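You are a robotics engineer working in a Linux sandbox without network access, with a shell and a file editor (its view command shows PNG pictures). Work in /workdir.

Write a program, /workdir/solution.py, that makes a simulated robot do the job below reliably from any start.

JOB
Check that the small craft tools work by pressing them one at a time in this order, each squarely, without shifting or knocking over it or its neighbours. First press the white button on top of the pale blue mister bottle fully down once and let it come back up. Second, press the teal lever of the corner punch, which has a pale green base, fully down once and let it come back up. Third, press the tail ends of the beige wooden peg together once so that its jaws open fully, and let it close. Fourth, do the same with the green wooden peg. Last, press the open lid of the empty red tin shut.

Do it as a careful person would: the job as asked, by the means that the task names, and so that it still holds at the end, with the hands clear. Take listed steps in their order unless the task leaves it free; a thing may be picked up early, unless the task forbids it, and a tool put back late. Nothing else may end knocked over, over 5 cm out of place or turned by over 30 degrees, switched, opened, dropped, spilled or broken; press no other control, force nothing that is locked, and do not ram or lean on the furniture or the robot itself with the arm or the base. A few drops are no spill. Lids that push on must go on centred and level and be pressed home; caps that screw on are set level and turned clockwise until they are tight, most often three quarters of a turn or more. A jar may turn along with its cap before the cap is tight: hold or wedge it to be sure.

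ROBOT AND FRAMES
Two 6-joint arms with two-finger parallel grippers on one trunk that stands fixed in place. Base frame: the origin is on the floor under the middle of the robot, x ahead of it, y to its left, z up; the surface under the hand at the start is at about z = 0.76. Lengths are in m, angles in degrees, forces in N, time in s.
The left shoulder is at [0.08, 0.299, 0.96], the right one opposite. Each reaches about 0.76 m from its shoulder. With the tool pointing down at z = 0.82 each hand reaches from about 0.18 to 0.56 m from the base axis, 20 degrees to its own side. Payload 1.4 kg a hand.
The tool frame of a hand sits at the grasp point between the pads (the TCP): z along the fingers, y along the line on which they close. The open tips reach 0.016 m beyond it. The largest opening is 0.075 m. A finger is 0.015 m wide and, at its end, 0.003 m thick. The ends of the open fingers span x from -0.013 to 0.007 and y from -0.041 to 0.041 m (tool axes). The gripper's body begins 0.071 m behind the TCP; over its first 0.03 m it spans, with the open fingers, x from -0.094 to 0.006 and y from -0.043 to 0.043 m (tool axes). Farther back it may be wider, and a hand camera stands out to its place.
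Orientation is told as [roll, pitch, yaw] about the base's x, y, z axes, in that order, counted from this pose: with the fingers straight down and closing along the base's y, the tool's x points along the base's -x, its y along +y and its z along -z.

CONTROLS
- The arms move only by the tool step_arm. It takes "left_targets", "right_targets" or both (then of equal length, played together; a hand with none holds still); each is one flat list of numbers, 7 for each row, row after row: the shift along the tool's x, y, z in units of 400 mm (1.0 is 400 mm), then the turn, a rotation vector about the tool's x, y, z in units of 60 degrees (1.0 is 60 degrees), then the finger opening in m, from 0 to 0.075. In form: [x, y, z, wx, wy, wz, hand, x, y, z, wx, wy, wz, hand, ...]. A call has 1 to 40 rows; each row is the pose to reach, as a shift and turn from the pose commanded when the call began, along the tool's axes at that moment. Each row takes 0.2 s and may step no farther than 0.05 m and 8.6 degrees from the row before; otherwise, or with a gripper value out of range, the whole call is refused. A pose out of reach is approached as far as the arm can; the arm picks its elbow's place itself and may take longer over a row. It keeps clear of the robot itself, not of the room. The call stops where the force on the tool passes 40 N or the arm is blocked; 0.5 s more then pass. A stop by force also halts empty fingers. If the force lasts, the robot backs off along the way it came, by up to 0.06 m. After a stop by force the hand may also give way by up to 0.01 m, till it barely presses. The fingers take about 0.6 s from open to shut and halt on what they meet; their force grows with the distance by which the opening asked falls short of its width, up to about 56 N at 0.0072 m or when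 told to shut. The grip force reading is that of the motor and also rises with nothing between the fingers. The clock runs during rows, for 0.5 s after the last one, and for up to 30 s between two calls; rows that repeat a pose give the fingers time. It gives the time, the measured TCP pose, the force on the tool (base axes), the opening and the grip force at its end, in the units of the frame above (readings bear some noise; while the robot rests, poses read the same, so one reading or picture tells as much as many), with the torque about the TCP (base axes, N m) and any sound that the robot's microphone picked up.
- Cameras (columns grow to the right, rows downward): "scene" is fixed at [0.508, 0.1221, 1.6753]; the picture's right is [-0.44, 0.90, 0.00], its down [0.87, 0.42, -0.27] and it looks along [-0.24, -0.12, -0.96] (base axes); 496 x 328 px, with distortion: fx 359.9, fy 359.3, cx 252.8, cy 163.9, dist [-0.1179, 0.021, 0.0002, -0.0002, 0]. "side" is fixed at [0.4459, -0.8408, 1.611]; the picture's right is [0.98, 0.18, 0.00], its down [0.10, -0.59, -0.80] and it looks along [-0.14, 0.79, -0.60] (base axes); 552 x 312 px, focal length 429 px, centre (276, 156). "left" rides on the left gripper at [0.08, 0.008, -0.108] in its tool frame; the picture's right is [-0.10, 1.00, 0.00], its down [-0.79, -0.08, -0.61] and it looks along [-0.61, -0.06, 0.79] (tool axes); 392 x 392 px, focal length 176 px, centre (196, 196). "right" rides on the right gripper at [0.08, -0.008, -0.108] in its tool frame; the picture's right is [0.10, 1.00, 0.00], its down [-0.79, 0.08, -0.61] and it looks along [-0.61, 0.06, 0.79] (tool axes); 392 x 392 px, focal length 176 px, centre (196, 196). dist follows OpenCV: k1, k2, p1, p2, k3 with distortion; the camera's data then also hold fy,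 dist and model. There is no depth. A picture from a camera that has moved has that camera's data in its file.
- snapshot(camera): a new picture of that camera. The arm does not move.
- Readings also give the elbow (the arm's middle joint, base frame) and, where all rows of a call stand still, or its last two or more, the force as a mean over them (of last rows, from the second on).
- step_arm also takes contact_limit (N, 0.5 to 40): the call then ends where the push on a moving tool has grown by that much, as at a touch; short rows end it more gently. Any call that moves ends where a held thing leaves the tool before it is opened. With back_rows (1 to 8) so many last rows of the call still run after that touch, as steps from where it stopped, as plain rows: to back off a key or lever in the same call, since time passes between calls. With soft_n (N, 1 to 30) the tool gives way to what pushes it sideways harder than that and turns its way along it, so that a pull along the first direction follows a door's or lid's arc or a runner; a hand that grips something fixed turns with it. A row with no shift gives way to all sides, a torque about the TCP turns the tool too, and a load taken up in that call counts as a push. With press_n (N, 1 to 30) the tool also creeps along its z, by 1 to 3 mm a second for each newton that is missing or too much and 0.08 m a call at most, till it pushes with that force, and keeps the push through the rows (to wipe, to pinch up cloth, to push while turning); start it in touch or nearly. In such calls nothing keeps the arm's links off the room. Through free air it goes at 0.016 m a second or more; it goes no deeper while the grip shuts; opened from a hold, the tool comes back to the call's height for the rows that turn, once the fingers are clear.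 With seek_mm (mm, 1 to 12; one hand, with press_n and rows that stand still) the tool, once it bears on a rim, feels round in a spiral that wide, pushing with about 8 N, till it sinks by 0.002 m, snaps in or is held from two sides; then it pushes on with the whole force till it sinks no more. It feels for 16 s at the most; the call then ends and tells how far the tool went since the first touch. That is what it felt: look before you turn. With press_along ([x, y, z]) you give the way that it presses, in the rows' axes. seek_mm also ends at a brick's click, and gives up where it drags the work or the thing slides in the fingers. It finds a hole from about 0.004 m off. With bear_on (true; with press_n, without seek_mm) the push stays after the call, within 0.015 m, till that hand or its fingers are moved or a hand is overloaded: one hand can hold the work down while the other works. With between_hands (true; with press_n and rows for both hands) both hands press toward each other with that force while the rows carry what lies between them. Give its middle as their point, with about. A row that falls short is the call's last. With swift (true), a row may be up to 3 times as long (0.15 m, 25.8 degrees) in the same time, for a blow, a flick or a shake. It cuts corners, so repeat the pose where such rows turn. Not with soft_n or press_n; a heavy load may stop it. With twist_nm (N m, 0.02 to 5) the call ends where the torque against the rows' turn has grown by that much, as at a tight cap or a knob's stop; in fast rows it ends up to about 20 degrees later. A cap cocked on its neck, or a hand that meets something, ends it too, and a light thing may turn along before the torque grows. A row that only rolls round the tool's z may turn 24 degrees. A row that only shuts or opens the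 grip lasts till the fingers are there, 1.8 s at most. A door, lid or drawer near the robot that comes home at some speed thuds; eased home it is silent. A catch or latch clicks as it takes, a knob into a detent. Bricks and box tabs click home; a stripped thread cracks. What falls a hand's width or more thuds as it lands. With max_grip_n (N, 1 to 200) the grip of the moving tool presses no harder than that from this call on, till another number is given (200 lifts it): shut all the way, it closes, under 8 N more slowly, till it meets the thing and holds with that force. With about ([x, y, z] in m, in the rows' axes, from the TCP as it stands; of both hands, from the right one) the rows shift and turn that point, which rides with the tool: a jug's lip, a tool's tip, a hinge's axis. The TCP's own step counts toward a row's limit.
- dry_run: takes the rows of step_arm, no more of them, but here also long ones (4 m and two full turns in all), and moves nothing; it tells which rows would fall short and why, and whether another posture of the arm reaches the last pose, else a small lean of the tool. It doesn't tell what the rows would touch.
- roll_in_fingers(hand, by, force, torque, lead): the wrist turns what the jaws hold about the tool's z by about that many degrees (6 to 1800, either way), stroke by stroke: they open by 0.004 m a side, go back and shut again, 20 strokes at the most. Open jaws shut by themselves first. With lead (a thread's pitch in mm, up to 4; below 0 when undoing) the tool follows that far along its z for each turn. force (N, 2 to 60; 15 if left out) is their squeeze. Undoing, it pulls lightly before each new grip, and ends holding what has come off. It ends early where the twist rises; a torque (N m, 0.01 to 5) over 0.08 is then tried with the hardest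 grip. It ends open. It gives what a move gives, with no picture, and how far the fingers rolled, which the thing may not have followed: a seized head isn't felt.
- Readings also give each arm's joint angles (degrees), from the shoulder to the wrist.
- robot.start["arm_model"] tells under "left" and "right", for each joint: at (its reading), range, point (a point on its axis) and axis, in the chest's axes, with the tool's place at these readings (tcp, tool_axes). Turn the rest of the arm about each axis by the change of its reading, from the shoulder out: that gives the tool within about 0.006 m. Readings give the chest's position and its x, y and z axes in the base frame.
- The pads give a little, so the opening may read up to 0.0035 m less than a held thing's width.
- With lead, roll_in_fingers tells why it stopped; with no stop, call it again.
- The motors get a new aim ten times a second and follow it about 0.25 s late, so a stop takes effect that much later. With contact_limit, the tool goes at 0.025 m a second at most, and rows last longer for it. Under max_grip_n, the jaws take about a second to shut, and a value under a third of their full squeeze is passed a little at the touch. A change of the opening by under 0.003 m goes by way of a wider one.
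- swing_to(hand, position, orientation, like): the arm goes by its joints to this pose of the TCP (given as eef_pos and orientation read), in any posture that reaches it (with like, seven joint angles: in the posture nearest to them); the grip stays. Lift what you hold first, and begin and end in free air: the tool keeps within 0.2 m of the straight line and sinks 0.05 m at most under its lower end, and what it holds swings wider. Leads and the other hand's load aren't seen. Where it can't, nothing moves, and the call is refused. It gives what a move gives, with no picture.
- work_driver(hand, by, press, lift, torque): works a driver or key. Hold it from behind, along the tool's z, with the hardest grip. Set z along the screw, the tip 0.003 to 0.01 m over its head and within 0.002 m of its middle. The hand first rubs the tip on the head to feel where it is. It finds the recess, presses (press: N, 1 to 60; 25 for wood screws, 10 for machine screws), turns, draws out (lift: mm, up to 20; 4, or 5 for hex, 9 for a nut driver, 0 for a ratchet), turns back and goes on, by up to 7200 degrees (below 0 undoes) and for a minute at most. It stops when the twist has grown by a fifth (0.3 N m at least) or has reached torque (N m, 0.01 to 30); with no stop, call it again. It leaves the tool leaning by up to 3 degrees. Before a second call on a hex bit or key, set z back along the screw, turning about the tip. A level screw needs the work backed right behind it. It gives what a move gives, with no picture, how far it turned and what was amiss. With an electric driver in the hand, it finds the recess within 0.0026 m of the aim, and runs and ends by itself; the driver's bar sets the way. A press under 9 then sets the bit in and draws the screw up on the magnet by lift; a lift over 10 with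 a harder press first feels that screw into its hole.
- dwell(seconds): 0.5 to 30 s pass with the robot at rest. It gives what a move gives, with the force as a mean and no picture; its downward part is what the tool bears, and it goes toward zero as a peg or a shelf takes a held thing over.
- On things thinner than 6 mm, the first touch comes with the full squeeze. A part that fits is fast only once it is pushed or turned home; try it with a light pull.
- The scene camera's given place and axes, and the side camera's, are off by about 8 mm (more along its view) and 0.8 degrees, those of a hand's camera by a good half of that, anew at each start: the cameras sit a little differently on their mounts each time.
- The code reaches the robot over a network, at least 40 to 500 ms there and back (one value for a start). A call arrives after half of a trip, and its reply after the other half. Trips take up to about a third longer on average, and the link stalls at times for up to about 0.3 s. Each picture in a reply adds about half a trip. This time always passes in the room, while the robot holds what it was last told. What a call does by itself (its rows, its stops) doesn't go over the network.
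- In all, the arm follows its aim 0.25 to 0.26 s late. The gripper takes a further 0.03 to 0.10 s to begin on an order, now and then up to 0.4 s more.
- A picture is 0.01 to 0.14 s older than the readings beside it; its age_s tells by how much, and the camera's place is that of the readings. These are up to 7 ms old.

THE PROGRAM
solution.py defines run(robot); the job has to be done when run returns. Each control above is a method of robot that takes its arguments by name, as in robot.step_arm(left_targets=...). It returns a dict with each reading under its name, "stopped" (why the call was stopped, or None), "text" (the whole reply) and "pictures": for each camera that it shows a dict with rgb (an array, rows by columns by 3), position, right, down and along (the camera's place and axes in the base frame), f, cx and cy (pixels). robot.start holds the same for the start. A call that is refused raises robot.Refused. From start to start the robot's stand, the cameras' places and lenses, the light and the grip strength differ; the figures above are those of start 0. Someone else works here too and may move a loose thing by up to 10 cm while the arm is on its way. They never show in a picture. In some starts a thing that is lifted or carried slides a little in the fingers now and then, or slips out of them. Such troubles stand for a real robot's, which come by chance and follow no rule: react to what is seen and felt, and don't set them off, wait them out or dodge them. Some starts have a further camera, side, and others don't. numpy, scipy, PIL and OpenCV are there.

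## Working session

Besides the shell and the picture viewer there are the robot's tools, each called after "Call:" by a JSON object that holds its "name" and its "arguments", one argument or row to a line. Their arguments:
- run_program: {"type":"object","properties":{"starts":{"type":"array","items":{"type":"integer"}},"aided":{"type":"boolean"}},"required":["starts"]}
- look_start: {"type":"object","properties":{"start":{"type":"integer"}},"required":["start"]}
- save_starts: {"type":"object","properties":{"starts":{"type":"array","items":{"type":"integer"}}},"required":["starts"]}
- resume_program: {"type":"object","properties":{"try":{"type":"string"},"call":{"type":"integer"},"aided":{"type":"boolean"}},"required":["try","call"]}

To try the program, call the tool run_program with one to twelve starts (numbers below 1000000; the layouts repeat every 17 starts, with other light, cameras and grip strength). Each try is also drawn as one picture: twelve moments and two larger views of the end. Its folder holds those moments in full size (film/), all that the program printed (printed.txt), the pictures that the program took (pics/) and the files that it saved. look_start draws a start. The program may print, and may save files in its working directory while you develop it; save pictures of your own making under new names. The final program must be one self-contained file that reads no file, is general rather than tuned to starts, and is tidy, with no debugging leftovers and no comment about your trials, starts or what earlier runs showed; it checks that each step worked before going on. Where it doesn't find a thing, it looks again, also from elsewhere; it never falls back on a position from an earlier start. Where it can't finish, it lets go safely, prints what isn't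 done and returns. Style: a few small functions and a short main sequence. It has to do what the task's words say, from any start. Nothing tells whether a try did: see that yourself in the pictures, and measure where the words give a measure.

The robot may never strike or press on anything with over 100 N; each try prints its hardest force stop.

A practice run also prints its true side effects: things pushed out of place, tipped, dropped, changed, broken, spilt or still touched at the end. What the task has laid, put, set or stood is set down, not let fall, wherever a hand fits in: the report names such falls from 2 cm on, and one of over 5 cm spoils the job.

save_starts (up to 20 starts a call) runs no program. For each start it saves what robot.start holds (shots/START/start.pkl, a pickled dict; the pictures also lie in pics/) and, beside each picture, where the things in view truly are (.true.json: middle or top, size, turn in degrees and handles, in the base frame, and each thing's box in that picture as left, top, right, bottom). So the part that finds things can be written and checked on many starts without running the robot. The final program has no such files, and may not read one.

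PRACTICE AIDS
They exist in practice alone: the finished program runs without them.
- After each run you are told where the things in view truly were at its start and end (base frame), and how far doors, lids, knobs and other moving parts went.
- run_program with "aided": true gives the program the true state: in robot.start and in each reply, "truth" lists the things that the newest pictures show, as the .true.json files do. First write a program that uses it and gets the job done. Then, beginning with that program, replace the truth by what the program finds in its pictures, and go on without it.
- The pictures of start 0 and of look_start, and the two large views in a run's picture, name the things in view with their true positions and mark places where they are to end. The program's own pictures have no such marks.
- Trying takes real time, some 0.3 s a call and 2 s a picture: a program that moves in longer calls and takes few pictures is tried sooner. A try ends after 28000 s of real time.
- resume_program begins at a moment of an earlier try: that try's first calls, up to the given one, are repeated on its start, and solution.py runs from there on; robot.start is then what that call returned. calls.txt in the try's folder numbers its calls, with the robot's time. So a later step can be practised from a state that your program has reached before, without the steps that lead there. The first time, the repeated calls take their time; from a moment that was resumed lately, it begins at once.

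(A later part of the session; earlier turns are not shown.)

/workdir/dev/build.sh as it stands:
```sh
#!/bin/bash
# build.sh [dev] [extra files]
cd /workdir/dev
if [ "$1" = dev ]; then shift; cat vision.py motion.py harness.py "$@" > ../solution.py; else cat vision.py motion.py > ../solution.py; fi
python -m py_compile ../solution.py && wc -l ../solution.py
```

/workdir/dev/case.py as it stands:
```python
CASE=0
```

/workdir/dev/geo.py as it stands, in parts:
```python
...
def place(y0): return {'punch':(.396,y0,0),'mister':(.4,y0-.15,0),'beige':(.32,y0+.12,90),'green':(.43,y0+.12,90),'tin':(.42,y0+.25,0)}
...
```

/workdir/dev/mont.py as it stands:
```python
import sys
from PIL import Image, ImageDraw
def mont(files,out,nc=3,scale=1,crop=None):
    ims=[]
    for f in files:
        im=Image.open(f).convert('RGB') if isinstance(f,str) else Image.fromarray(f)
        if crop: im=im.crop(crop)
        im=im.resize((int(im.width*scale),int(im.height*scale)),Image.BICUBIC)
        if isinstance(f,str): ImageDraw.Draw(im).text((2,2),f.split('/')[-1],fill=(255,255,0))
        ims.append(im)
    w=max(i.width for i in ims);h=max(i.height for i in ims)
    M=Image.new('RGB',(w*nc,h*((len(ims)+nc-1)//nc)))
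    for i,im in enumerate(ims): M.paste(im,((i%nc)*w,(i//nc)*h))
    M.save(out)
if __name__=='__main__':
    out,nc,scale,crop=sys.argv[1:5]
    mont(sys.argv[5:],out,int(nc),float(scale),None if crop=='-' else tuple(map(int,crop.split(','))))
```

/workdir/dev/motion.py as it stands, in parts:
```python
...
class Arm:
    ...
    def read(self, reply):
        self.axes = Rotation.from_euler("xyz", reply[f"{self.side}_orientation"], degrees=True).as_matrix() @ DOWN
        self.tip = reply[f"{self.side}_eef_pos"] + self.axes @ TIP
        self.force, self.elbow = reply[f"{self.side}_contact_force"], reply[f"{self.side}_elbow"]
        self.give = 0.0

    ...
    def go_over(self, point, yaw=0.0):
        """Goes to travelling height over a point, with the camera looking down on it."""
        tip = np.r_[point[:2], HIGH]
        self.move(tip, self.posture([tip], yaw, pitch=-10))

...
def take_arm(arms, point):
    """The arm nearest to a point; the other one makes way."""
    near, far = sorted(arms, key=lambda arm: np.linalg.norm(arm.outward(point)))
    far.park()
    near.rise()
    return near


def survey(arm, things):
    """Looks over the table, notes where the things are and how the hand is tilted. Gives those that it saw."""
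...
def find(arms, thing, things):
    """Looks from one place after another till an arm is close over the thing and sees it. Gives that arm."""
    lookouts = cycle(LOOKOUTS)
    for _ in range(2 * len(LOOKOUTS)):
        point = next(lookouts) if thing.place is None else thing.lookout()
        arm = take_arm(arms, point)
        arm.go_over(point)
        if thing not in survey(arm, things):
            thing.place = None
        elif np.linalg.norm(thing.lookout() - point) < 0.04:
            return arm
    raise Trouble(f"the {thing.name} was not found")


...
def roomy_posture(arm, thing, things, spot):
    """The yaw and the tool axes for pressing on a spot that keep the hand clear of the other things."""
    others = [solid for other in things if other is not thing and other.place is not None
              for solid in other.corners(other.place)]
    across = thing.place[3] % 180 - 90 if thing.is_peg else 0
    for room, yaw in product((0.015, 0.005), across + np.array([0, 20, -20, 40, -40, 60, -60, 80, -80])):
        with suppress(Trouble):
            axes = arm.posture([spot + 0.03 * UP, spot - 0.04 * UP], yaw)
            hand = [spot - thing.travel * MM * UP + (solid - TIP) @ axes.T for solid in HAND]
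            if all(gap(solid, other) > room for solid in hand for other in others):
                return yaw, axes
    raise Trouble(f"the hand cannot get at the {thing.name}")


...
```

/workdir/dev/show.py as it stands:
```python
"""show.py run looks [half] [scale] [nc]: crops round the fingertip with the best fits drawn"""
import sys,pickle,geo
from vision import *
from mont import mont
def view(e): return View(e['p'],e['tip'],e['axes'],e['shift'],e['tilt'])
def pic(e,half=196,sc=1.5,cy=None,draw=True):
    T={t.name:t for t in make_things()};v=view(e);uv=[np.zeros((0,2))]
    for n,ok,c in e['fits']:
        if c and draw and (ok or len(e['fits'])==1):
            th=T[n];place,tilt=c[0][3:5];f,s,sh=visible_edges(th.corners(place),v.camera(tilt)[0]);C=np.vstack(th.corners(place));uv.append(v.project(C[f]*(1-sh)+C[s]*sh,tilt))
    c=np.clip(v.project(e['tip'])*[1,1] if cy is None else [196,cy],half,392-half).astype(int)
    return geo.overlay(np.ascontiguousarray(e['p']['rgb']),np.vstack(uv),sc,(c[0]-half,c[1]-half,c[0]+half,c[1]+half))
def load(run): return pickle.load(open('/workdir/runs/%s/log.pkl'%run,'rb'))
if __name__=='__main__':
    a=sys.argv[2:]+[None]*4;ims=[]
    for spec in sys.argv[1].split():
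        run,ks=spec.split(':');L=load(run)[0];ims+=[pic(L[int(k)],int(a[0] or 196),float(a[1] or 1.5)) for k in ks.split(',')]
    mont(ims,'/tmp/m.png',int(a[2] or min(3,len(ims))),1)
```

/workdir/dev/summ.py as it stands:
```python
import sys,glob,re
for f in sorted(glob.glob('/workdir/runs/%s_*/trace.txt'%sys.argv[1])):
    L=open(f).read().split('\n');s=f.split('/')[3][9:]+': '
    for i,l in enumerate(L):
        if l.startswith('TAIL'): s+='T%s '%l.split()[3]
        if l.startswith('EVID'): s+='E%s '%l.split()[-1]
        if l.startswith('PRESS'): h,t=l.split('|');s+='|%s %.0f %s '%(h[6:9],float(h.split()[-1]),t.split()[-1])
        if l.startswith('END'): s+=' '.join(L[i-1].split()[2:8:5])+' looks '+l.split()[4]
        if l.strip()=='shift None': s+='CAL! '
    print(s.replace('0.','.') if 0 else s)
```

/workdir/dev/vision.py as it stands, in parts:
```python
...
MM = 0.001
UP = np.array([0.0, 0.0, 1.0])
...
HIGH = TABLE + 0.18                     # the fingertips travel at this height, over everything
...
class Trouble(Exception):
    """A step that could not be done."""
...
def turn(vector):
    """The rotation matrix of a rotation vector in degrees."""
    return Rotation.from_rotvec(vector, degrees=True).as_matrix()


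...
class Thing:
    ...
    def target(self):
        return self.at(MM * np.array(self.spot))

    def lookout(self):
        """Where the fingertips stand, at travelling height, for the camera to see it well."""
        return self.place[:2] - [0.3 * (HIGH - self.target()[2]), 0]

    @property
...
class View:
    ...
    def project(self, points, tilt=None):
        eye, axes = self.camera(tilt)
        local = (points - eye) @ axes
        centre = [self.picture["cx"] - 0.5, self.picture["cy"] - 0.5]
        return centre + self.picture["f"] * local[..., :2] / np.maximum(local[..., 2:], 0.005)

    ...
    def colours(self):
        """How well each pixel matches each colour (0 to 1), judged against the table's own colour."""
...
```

Call:
{"name": "run_program", "arguments": {
  "starts": [304],
  "aided": true
}}

```text
start 304: the program ran to its end; ended at 467 s after 356 calls; force stops 0; side effects: spray was pushed out of place; clip was pushed out of place; clip was pushed out of place; clip tin was pushed out of place; corner punch was pushed out of place; picture: runs/018_start304/film.png
truly, at the start (base frame, m): mister button middle [0.4, -0.2, 0.893], slid to -0.0 (shut 0.0, open 0.006); corner punch lever middle [0.404, -0.05, 0.799], turned to -0.0 degrees (shut 0.0, open 11.0); beige clip jaw middle [0.32, 0.075, 0.768], turned to -0.0 degrees (shut 0.0, open 12.0); green clip jaw middle [0.43, 0.075, 0.768], turned to -0.0 degrees (shut 0.0, open 12.0); clip tin lid middle [0.471, 0.2, 0.829], turned to 100.0 degrees (shut 0.0, open 115.0); clip tin middle [0.42, 0.2, 0.773], turned -90.0 degrees; beige wooden clip middle [0.32, 0.07, 0.762], turned -90.0 degrees; green wooden clip middle [0.43, 0.07, 0.762], turned -90.0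 degrees; water mister middle [0.4, -0.2, 0.82], turned -90.0 degrees; corner punch middle [0.396, -0.05, 0.781], turned -90.0 degrees; long copper strip middle [0.624, 0.188, 0.765], turned 100.0 degrees; short copper strip middle [0.63, 0.212, 0.766], turned 68.0 degrees; cream card base middle [0.575, -0.555, 0.76], turned -88.0 degrees; white background panel middle [0.615, -0.4, 0.76], turned -92.0 degrees; black card panel middle [0.587, -0.003, 0.765], turned -94.0 degrees; copper spacer panel middle [0.587, -0.005, 0.766], turned -93.0 degrees
truly, at the end (base frame, m): mister button middle [0.436, -0.284, 0.893], slid to -0.0 (shut 0.0, open 0.006); corner punch lever middle [0.347, -0.083, 0.799], turned to -0.0 degrees (shut 0.0, open 11.0); beige clip jaw middle [0.265, 0.134, 0.768], turned to -0.0 degrees (shut 0.0, open 12.0); green clip jaw middle [0.384, 0.06, 0.768], turned to -0.0 degrees (shut 0.0, open 12.0); clip tin lid middle [0.404, 0.296, 0.788], turned to -0.0 degrees (shut 0.0, open 115.0); water mister middle [0.436, -0.284, 0.82], turned -90.0 degrees; clip tin middle [0.405, 0.296, 0.773], turned -72.0 degrees; beige wooden clip middle [0.268, 0.131, 0.762], turned -42.0 degrees; cream card base middle [0.575, -0.555, 0.76], turned -88.0 degrees; white background panel middle [0.615, -0.4, 0.76], turned -92.0 degrees; corner punch middle [0.34, -0.086, 0.781], turned -65.0 degrees; ruler middle [0.515, 0.72, 0.761], turned -89.0 degrees
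truly, parts that move: mister button slides from 0 (shut) to 6 (open) mm: -0 at the start, -0 to 6 on the way, -0 at the end; corner punch lever turns from 0 (shut) to 11 (open) degrees: -0 at the start, -0 to 11 on the way, -0 at the end; beige clip jaw turns from 0 (shut) to 12 (open) degrees: -0 at the start, -0 to 11.5 on the way, -0 at the end; green clip jaw turns from 0 (shut) to 12 (open) degrees: -0 at the start, -0 to 11.5 on the way, -0 at the end; clip tin lid turns from 0 (shut) to 115 (open) degrees: 100 at the start, -0 to 101.3 on the way, -0 at the end; tweezer leg turns from 0 (shut) to 4 (open) degrees: -0 at the start, -0 to -0 on the way, -0 at the end; sliding press bed slides from 0 (shut) to 170 (open) mm: 0 at the start, 0 to 0 on the way, 0 at the end; press crank turns from 0 (shut) to 360 (open) degrees: 0 at the start, 0 to 0 on the way, 0 at the end
```

```bash
cd /workdir/dev; python summ.py 018; echo "CASE=1" > case.py; ./build.sh dev stage.py case.py
```

```text
304: |mis 7 -8.1/16 E0.22 E-0.43 |pun 10 -10.2/18 E0.28 E-0.28 T-1.00 |bei 7 -7.5/13 E0.23 E-0.18 T0.76 |gre 3 -6.0/14 E0.35 E-0.28 |tin 1 -0.5/11 0.55=0.84*0.66 a-2 looks 31
705 ../solution.py
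```

Call:
{"name": "run_program", "arguments": {
  "starts": [307],
  "aided": true
}}

```text
start 307: the program ran to its end; ended at 446 s after 274 calls; force stops 0; side effects: clip was pushed out of place; spray was pushed out of place; corner punch was pushed out of place; clip tin was pushed out of place; picture: runs/019_start307/film.png
truly, at the start (base frame, m): mister button middle [0.4, -0.25, 0.893], slid to -0.0 (shut 0.0, open 0.006); corner punch lever middle [0.404, -0.1, 0.799], turned to -0.0 degrees (shut 0.0, open 11.0); beige clip jaw middle [0.32, 0.025, 0.768], turned to -0.0 degrees (shut 0.0, open 12.0); green clip jaw middle [0.43, 0.025, 0.768], turned to -0.0 degrees (shut 0.0, open 12.0); clip tin lid middle [0.471, 0.15, 0.829], turned to 100.0 degrees (shut 0.0, open 115.0); clip tin middle [0.42, 0.15, 0.773], turned -90.0 degrees; beige wooden clip middle [0.32, 0.02, 0.762], turned -90.0 degrees; green wooden clip middle [0.43, 0.02, 0.762], turned -90.0 degrees; water mister middle [0.4, -0.25, 0.82], turned -90.0 degrees; corner punch middle [0.396, -0.1, 0.781], turned -90.0 degrees; long copper strip middle [0.624, 0.138, 0.765], turned 100.0 degrees; cream card base middle [0.575, -0.605, 0.76], turned -88.0 degrees; white background panel middle [0.615, -0.45, 0.76], turned -92.0 degrees; black card panel middle [0.587, -0.053, 0.765], turned -94.0 degrees; copper spacer panel middle [0.587, -0.055, 0.766], turned -93.0 degrees
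truly, at the end (base frame, m): mister button middle [0.311, -0.221, 0.893], slid to -0.0 (shut 0.0, open 0.006); corner punch lever middle [0.447, -0.158, 0.799], turned to -0.0 degrees (shut 0.0, open 11.0); beige clip jaw middle [0.303, -0.045, 0.768], turned to -0.0 degrees (shut 0.0, open 12.0); green clip jaw middle [0.436, 0.025, 0.768], turned to -0.0 degrees (shut 0.0, open 12.0); clip tin lid middle [0.387, 0.146, 0.829], turned to 99.8 degrees (shut 0.0, open 115.0); water mister middle [0.311, -0.221, 0.82], turned -90.0 degrees; clip tin middle [0.338, 0.16, 0.773], turned -106.0 degrees; ruler middle [0.515, 0.67, 0.761], turned -89.0 degrees; corner punch middle [0.44, -0.153, 0.781], turned -121.0 degrees; cream card base middle [0.575, -0.605, 0.76], turned -88.0 degrees; white background panel middle [0.615, -0.45, 0.76], turned -92.0 degrees
truly, parts that move: mister button slides from 0 (shut) to 6 (open) mm: -0 at the start, -0 to 6 on the way, -0 at the end; corner punch lever turns from 0 (shut) to 11 (open) degrees: -0 at the start, -0 to 11 on the way, -0 at the end; beige clip jaw turns from 0 (shut) to 12 (open) degrees: -0 at the start, -0 to -0 on the way, -0 at the end; green clip jaw turns from 0 (shut) to 12 (open) degrees: -0 at the start, -0 to -0 on the way, -0 at the end; clip tin lid turns from 0 (shut) to 115 (open) degrees: 100 at the start, 99.8 to 100.1 on the way, 99.8 at the end; sliding press bed slides from 0 (shut) to 170 (open) mm: 0 at the start, 0 to 0 on the way, 0 at the end; press crank turns from 0 (shut) to 360 (open) degrees: 0 at the start, 0 to 0 on the way, 0 at the end
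Stopped: the beige peg was not found. Not done: beige peg, green peg, tin.
```

```bash
cd /workdir/dev; awk '/STAGED/{s=1} s' ../runs/019_start307/trace.txt | grep -E "^look.*survey|beige" | sed 's/ ori.*//; s/survey<find//' | cut -c1-75 | paste - - | sed -n 1,13p; python - <<'E'
from show import *
L=load('019_start307')[0]
ks=[k for k,e in enumerate(L) if abs(e['tip'][0]-.3)<.01 and abs(e['tip'][1]+.02)<.01];print(ks)
e=L[ks[0]];v=view(e);c=v.project(np.array([.303,-.045,.765])).astype(int);h=60
a=e['p']['rgb'][c[1]-h:c[1]+h,c[0]-h:c[0]+h];b=(v.colours['shade'][c[1]-h:c[1]+h,c[0]-h:c[0]+h,None]*255*np.ones(3)).astype(np.uint8)
L0=load('018_start304')[0];k=[k for k,e in enumerate(L0) if e['by']=='look_closely<line_up' and e['fits'][0][0]=='beige peg'][0]-1
e=L0[k];v=view(e);c=v.project(np.array([.268,.131,.765])).astype(int)
a2=e['p']['rgb'][c[1]-h:c[1]+h,c[0]-h:c[0]+h];b2=(v.colours['shade'][c[1]-h:c[1]+h,c[0]-h:c[0]+h,None]*255*np.ones(3)).astype(np.uint8)
cv2.imwrite('/tmp/m.png',cv2.resize(np.hstack([a,b,a2,b2])[...,::-1],None,fx=2.6,fy=2.6,interpolation=cv2.INTER_CUBIC))
E
```

```text
look 8 survey<survey right [ 0.3832 -0.2479  0.9414]	    beige peg OK 0.86=0.87*0.99 @0.2953 -0.0442 0.7599 y-1 a-0 t0.9 -2.1 | 
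look 9 survey<survey right [ 0.3004 -0.2254  0.9404]	    beige peg OK 0.91=0.93*0.99 @0.2952 -0.0425 0.7597 y-1 a0 t0.9 -2.1 | 0
look 14 survey<survey right [ 0.3934 -0.1484  0.9417]	    beige peg OK 0.62=0.86*0.72 @0.3045 -0.0515 0.7601 y-1 a-0 t0.6 -2.1 | 
look 19 survey<survey right [ 0.2553 -0.049   0.9383]	    beige peg no 0.12=0.88*0.14 @0.3041 -0.0504 0.7601 y-0 a-0 t0.6 -2.0 | 
look 20 survey<survey right [ 0.3571 -0.1818  0.9405]	    beige peg OK 0.89=0.91*0.98 @0.2985 -0.0489 0.7596 y-1 a0 t0.5 -2.2 | 0
look 21 survey<survey right [ 0.2467 -0.0489  0.9412]	    beige peg no 0.18=0.93*0.20 @0.3050 -0.0502 0.7601 y-0 a0 t0.5 -2.3 | 0
look 22 survey<survey left [0.3568 0.1816 0.9411]	    beige peg OK 0.72=0.73*0.99 @0.3192 -0.0477 0.7591 y-181 a0 t2.1 -1.3 |
look 23 survey<survey right [ 0.2676 -0.0487  0.941 ]	    beige peg no 0.13=0.92*0.14 @0.3050 -0.0506 0.7600 y0 a-0 t0.6 -2.2 | 0
look 24 survey<survey right [ 0.2988 -0.0191  0.9412]	    beige peg no 0.14=0.95*0.14 @0.3084 -0.0535 0.7598 y-180 a-0 t0.5 -2.3 
look 25 survey<survey left [0.4405 0.0204 0.9422]	    beige peg no 
look 26 survey<survey left [0.4415 0.3011 0.936 ]	    beige peg no 
look 27 survey<survey right [ 0.4369 -0.2995  0.9405]	    beige peg no 0.19=0.51*0.36 @0.4744 -0.1815 0.7601 y55 a0 t0.5 -2.4 | 0
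look 28 survey<survey left [0.3006 0.2994 0.9392]	    beige peg no 0.34=0.58*0.58 @0.3359 -0.0403 0.7598 y179 a-0 t2.0 -1.3 |
[24]
```

View /tmp/m.png

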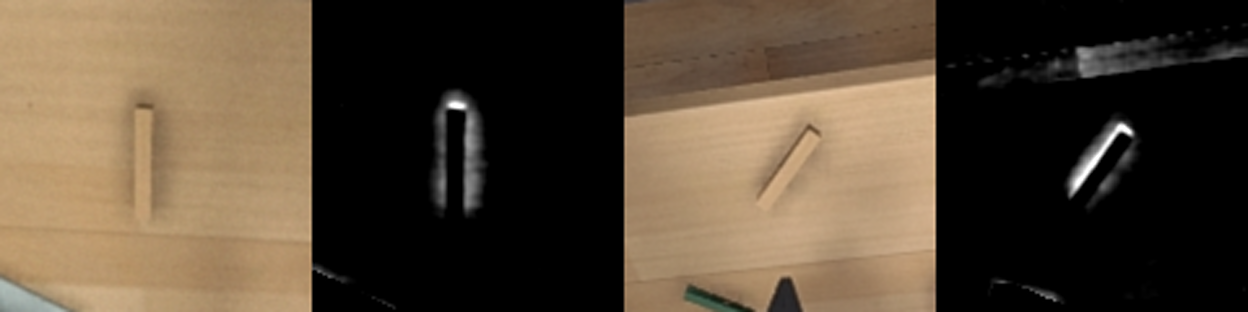

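```bash
cd /workdir/dev; python - <<'E'
s=open('vision.py').read()
s=s.replace('''    def lookout(self):
        """Where the fingertips stand, at travelling height, for the camera to see it well."""
        return self.place[:2] - [0.3 * (HIGH - self.target()[2]), 0]
''','''    def facing(self, near=0.0):
        """The hand's best yaw for it: a peg is told by its flank, so the hand stands across it."""
        return near + (self.place[3] - near) % 180 - 90 if self.is_peg else 0.0

    def lookout(self):
        """Where the fingertips stand at travelling height, and with what yaw, for the camera to see it well."""
        return self.place[:2] - 0.3 * (HIGH - self.target()[2]) * turn(self.facing() * UP)[:2, 0], self.facing()
''')
open('vision.py','w').write(s)
s=open('motion.py').read()
a=s.index("        point = next(lookouts) if");b=s.index('    raise Trouble(f"the {thing.name} was not found")')
s=s[:a]+'''        expected = thing.place
        point, yaw = (next(lookouts), 0.0) if expected is None else thing.lookout()
        arm = take_arm(arms, point if expected is None else expected)
        arm.go_over(point, yaw)
        if thing not in survey(arm, things):
            thing.place = None
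        elif expected is not None and np.linalg.norm((thing.place - expected)[:2]) < 0.04:
            return arm
'''+s[b:]
s=s.replace('''    across = thing.place[3] % 180 - 90 if thing.is_peg else 0
    for room, yaw in product((0.015, 0.005), across + np.array([0, 20, -20, 40, -40, 60, -60, 80, -80])):
''','''    yaws = thing.facing(arm.yaw) + np.array([0, 20, -20, 40, -40, 60, -60, 80, -80])
    for room, yaw in product((0.015, 0.005), yaws):
''')
open('motion.py','w').write(s)
E
./build.sh dev stage.py case.py
```

```text
710 ../solution.py
```

Call:
{"name": "run_program", "arguments": {
  "starts": [307],
  "aided": true
}}

```text
start 307: the program ran to its end; ended at 650 s after 507 calls; force stops 0; side effects: clip tin was pushed out of place; spray was pushed out of place; corner punch was pushed out of place; clip was pushed out of place; clip was pushed out of place; picture: runs/020_start307/film.png
truly, at the start (base frame, m): mister button middle [0.4, -0.25, 0.893], slid to -0.0 (shut 0.0, open 0.006); corner punch lever middle [0.404, -0.1, 0.799], turned to -0.0 degrees (shut 0.0, open 11.0); beige clip jaw middle [0.32, 0.025, 0.768], turned to -0.0 degrees (shut 0.0, open 12.0); green clip jaw middle [0.43, 0.025, 0.768], turned to -0.0 degrees (shut 0.0, open 12.0); clip tin lid middle [0.471, 0.15, 0.829], turned to 100.0 degrees (shut 0.0, open 115.0); clip tin middle [0.42, 0.15, 0.773], turned -90.0 degrees; beige wooden clip middle [0.32, 0.02, 0.762], turned -90.0 degrees; green wooden clip middle [0.43, 0.02, 0.762], turned -90.0 degrees; water mister middle [0.4, -0.25, 0.82], turned -90.0 degrees; corner punch middle [0.396, -0.1, 0.781], turned -90.0 degrees; long copper strip middle [0.624, 0.138, 0.765], turned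 100.0 degrees; cream card base middle [0.575, -0.605, 0.76], turned -88.0 degrees; white background panel middle [0.615, -0.45, 0.76], turned -92.0 degrees; black card panel middle [0.587, -0.053, 0.765], turned -94.0 degrees; copper spacer panel middle [0.587, -0.055, 0.766], turned -93.0 degrees
truly, at the end (base frame, m): mister button middle [0.31, -0.222, 0.893], slid to -0.0 (shut 0.0, open 0.006); corner punch lever middle [0.448, -0.154, 0.799], turned to -0.0 degrees (shut 0.0, open 11.0); beige clip jaw middle [0.302, -0.045, 0.768], turned to -0.0 degrees (shut 0.0, open 12.0); green clip jaw middle [0.481, 0.014, 0.768], turned to -0.0 degrees (shut 0.0, open 12.0); clip tin lid middle [0.337, 0.159, 0.788], turned to -0.0 degrees (shut 0.0, open 115.0); water mister middle [0.31, -0.222, 0.82], turned -90.0 degrees; clip tin middle [0.337, 0.159, 0.773], turned -106.0 degrees; ruler middle [0.515, 0.67, 0.761], turned -89.0 degrees; corner punch middle [0.441, -0.15, 0.781], turned -120.0 degrees; cream card base middle [0.575, -0.605, 0.76], turned -88.0 degrees; white background panel middle [0.615, -0.45, 0.76], turned -92.0 degrees
truly, parts that move: mister button slides from 0 (shut) to 6 (open) mm: -0 at the start, -0 to 6 on the way, -0 at the end; corner punch lever turns from 0 (shut) to 11 (open) degrees: -0 at the start, -0 to 11 on the way, -0 at the end; beige clip jaw turns from 0 (shut) to 12 (open) degrees: -0 at the start, -0 to 11.5 on the way, -0 at the end; green clip jaw turns from 0 (shut) to 12 (open) degrees: -0 at the start, -0 to 11.5 on the way, -0 at the end; clip tin lid turns from 0 (shut) to 115 (open) degrees: 100 at the start, 0 to 100 on the way, -0 at the end; tweezer leg turns from 0 (shut) to 4 (open) degrees: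 -0 at the start, -0 to -0 on the way, -0 at the end
```

```bash
cd /workdir/dev; python summ.py 020; awk '/STAGED/{s=1} s' ../runs/020_start307/trace.txt | grep -E "^look|PRESS" | sed 's/ tilt.*//; s/|.*//; s/look_closely/lc/; s/survey<survey/sv/; s/  */ /g' | awk '/PRESS punch/{s=1} s' | cut -c6-90
```

```text
307: |mis 7 -6.8/16 E0.29 E-0.02 E-0.52 |pun 11 -11.1/15 E0.21 E-0.32 T-1.46 |bei 7 -6.2/14 E0.24 E-0.25 T0.06 |gre 1 -6.3/12 E-0.05 T0.93 |gre 7 -5.2/11 E0.15 E-0.44 |tin 1 0.1/13 0.64=0.82*0.78 a-2 looks 44
 punch 10.604755409587028 
22 try_tool<try_tool right [ 0.4206 -0.146 0.7919] ori [-0.6 1.9 0.1]
23 try_tool<try_tool right [ 0.4202 -0.1474 0.8265] ori [-1. 3.3 -0.1]
24 sv right [ 0.3062 -0.1028 0.9383] ori [ 2.2 -8.9 88.1]
25 lc<line_up right [ 0.3059 -0.045 0.7961] ori [ 2.2 -0.1 89. ]
26 lc<line_up right [ 0.3306 -0.0519 0.7825] ori [ 2.2 -0.1 88.9]
 beige peg 6.800030078784175 
27 try_tool<try_tool right [ 0.3316 -0.0551 0.7623] ori [-0.1 0.3 89.2]
28 try_tool<try_tool right [ 0.3276 -0.0567 0.7929] ori [ 2.7 1.7 88.9]
29 sv left [ 0.444 -0.0047 0.943 ] ori [ -7.6 -10.8 23.4]
30 lc<line_up left [0.4938 0.003 0.7962] ori [-8.9 -3.5 21.1]
31 lc<line_up left [ 0.5047 -0.0169 0.7838] ori [-11.7 -4.9 20.9]
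32 lc<line_up left [ 0.5014 -0.0196 0.7806] ori [-11.6 -4.7 20.6]
33 lc<line_up left [ 0.4983 -0.0207 0.7875] ori [-11.3 -4.5 20.6]
 green peg 1.4685075576830968 
34 try_tool<try_tool left [ 0.4987 -0.0199 0.7668] ori [-14.4 -5.1 20.9]
35 sv left [ 0.444 -0.0142 0.934 ] ori [ -6.5 -10.5 21. ]
36 lc<line_up left [0.4803 0.0074 0.7953] ori [-6.6 -2.7 14.5]
37 lc<line_up left [ 0.4874 -0.0155 0.7817] ori [-8.9 -4.2 14.8]
38 lc<line_up left [ 0.4855 -0.0187 0.7838] ori [-8.9 -4.2 14.8]
 green peg 7.296102409590162 
39 try_tool<try_tool left [ 0.4858 -0.0192 0.7662] ori [-16.1 -6.2 15.4]
40 try_tool<try_tool left [ 0.484 -0.0165 0.7968] ori [-8.8 -3.3 14.7]
41 sv left [0.291 0.1541 0.9395] ori [-2.4 -9.2 0.7]
42 lc<tip_lid_over left [0.3683 0.1538 0.9397] ori [ -2.5 -9.9 -14.2]
 tin 0.5309187652981109 
43 lc<shut_tin left [0.2979 0.1662 0.8558] ori [ -2.4 1.4 -13.9]
```

```bash
cd /workdir/dev; python - <<'E'
from show import *
L=load('020_start307')[0]
mont([pic(L[k],55,2.8,draw=False) for k in (30,33,34,36)],'/tmp/m.png',4,1)
E
```

```text
(no output)
```

View /tmp/m.png

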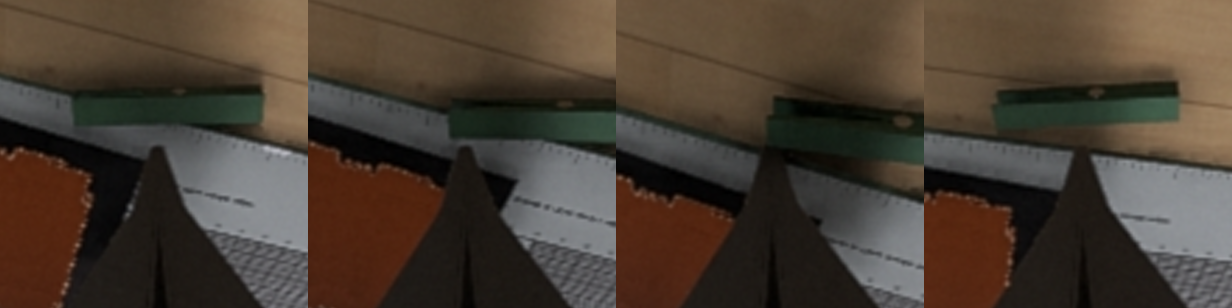

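```bash
cd /workdir/dev; cat > t7.py <<'E'
from show import *
import glob
R={}
for f in [f for a in sys.argv[1:] for f in sorted(glob.glob('../runs/%s_*'%a))]:
    run=f.split('/')[2];L,S=load(run)
    for k,e in enumerate(L):
        if e['by'].startswith('try_tool') and len(L[k-1]['fits'])==1:
            n=L[k-1]['fits'][0][0];p=L[k-1];d=p['tip'][:2]-[.08,.3 if e['side']=='left' else -.3];d/=np.linalg.norm(d)
            j=k-1
            while L[j-1]['by'].startswith('look_closely<line'): j-=1
            out=max((s[1][:2]-p['tip'][:2])@d for s in S if j+1<=s[0]<=k+1)/MM
            z=turn([*p['tilt'],0])@p['axes'][:,2]
            R.setdefault(n,[]).append((out,np.degrees(np.arccos(-z[2])),k-j))
for n,r in R.items(): r=np.array(r);print(n,'outward',np.sort(r[:,0])[-5:].round(1),'lean',np.sort(r[:,1])[-5:].round(1),'looks',r[:,2].max())
E
python t7.py '01[3567]'; grep -l "out of reach" ../runs/01[0-7]*/calls.txt | head; head -c 600 ../runs/017_start313/calls.txt
```

```text
1 1.2 s step_arm
2 1.3 s snapshot
3 4.1 s step_arm
4 4.2 s snapshot
5 4.5 s dry_run
6 7.9 s step_arm
7 8.1 s snapshot
8 13.2 s dry_run
9 14.8 s step_arm
10 15.0 s snapshot
11 17.6 s dry_run
12 17.8 s dry_run
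13 19.0 s step_arm
14 20.5 s step_arm
15 20.6 s snapshot
16 22.1 s step_arm
17 23.4 s step_arm
18 23.5 s snapshot
19 25.1 s step_arm
20 26.3 s step_arm
21 26.5 s snapshot
22 28.0 s step_arm
23 29.2 s step_arm
24 30.5 s step_arm
25 31.7 s step_arm
26 33.0 s step_arm
27 34.2 s step_arm
28 35.5 s step_arm
29 36.8 s step_arm
30 38.0 s step_arm
31 39.3 s step_arm
32 40.5 s step_arm
33 41.8 s stTraceback (most recent call last):
  File "/workdir/dev/t7.py", line 11, in <module>
    out=max((s[1][:2]-p['tip'][:2])@d for s in S if j+1<=s[0]<=k+1)/MM
        ~~~^^^^^^^^^^^^^^^^^^^^^^^^^^^^^^^^^^^^^^^^^^^^^^^^^^^^^^^^
  File "/workdir/dev/t7.py", line 11, in <genexpr>
    out=max((s[1][:2]-p['tip'][:2])@d for s in S if j+1<=s[0]<=k+1)/MM
             ~~~~~~~~^~~~~~~~~~~~~
numpy._core._exceptions._UFuncNoLoopError: ufunc 'subtract' did not contain a loop with signature matching types (dtype('<U2'), dtype('float64')) -> None
```

```bash
cd /workdir/dev; sed -i 's/(s\[1\]\[:2\]/(s[2][:2]/' t7.py; python t7.py '01[3567]'; grep -rh -o ".\{80\}out of reach.\{100\}" ../runs/00*/printed.txt | sort | uniq | head -3
```

```text
mister outward [4.2 5.1 5.4 5.5 6.6] lean [0.6 0.6 0.7 0.7 0.8] looks 3.0
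punch outward [2.1 2.6 2.9 3.7 5.2] lean [0.8 0.8 0.9 0.9 1.1] looks 2.0
beige peg outward [2.6 2.8 2.8 4.4 5. ] lean [0.6 0.7 0.8 0.9 0.9] looks 3.0
green peg outward [2.2 2.3 3.1 3.3 3.7] lean [0.7 0.9 2.9 3.2 3.3] looks 3.0
```

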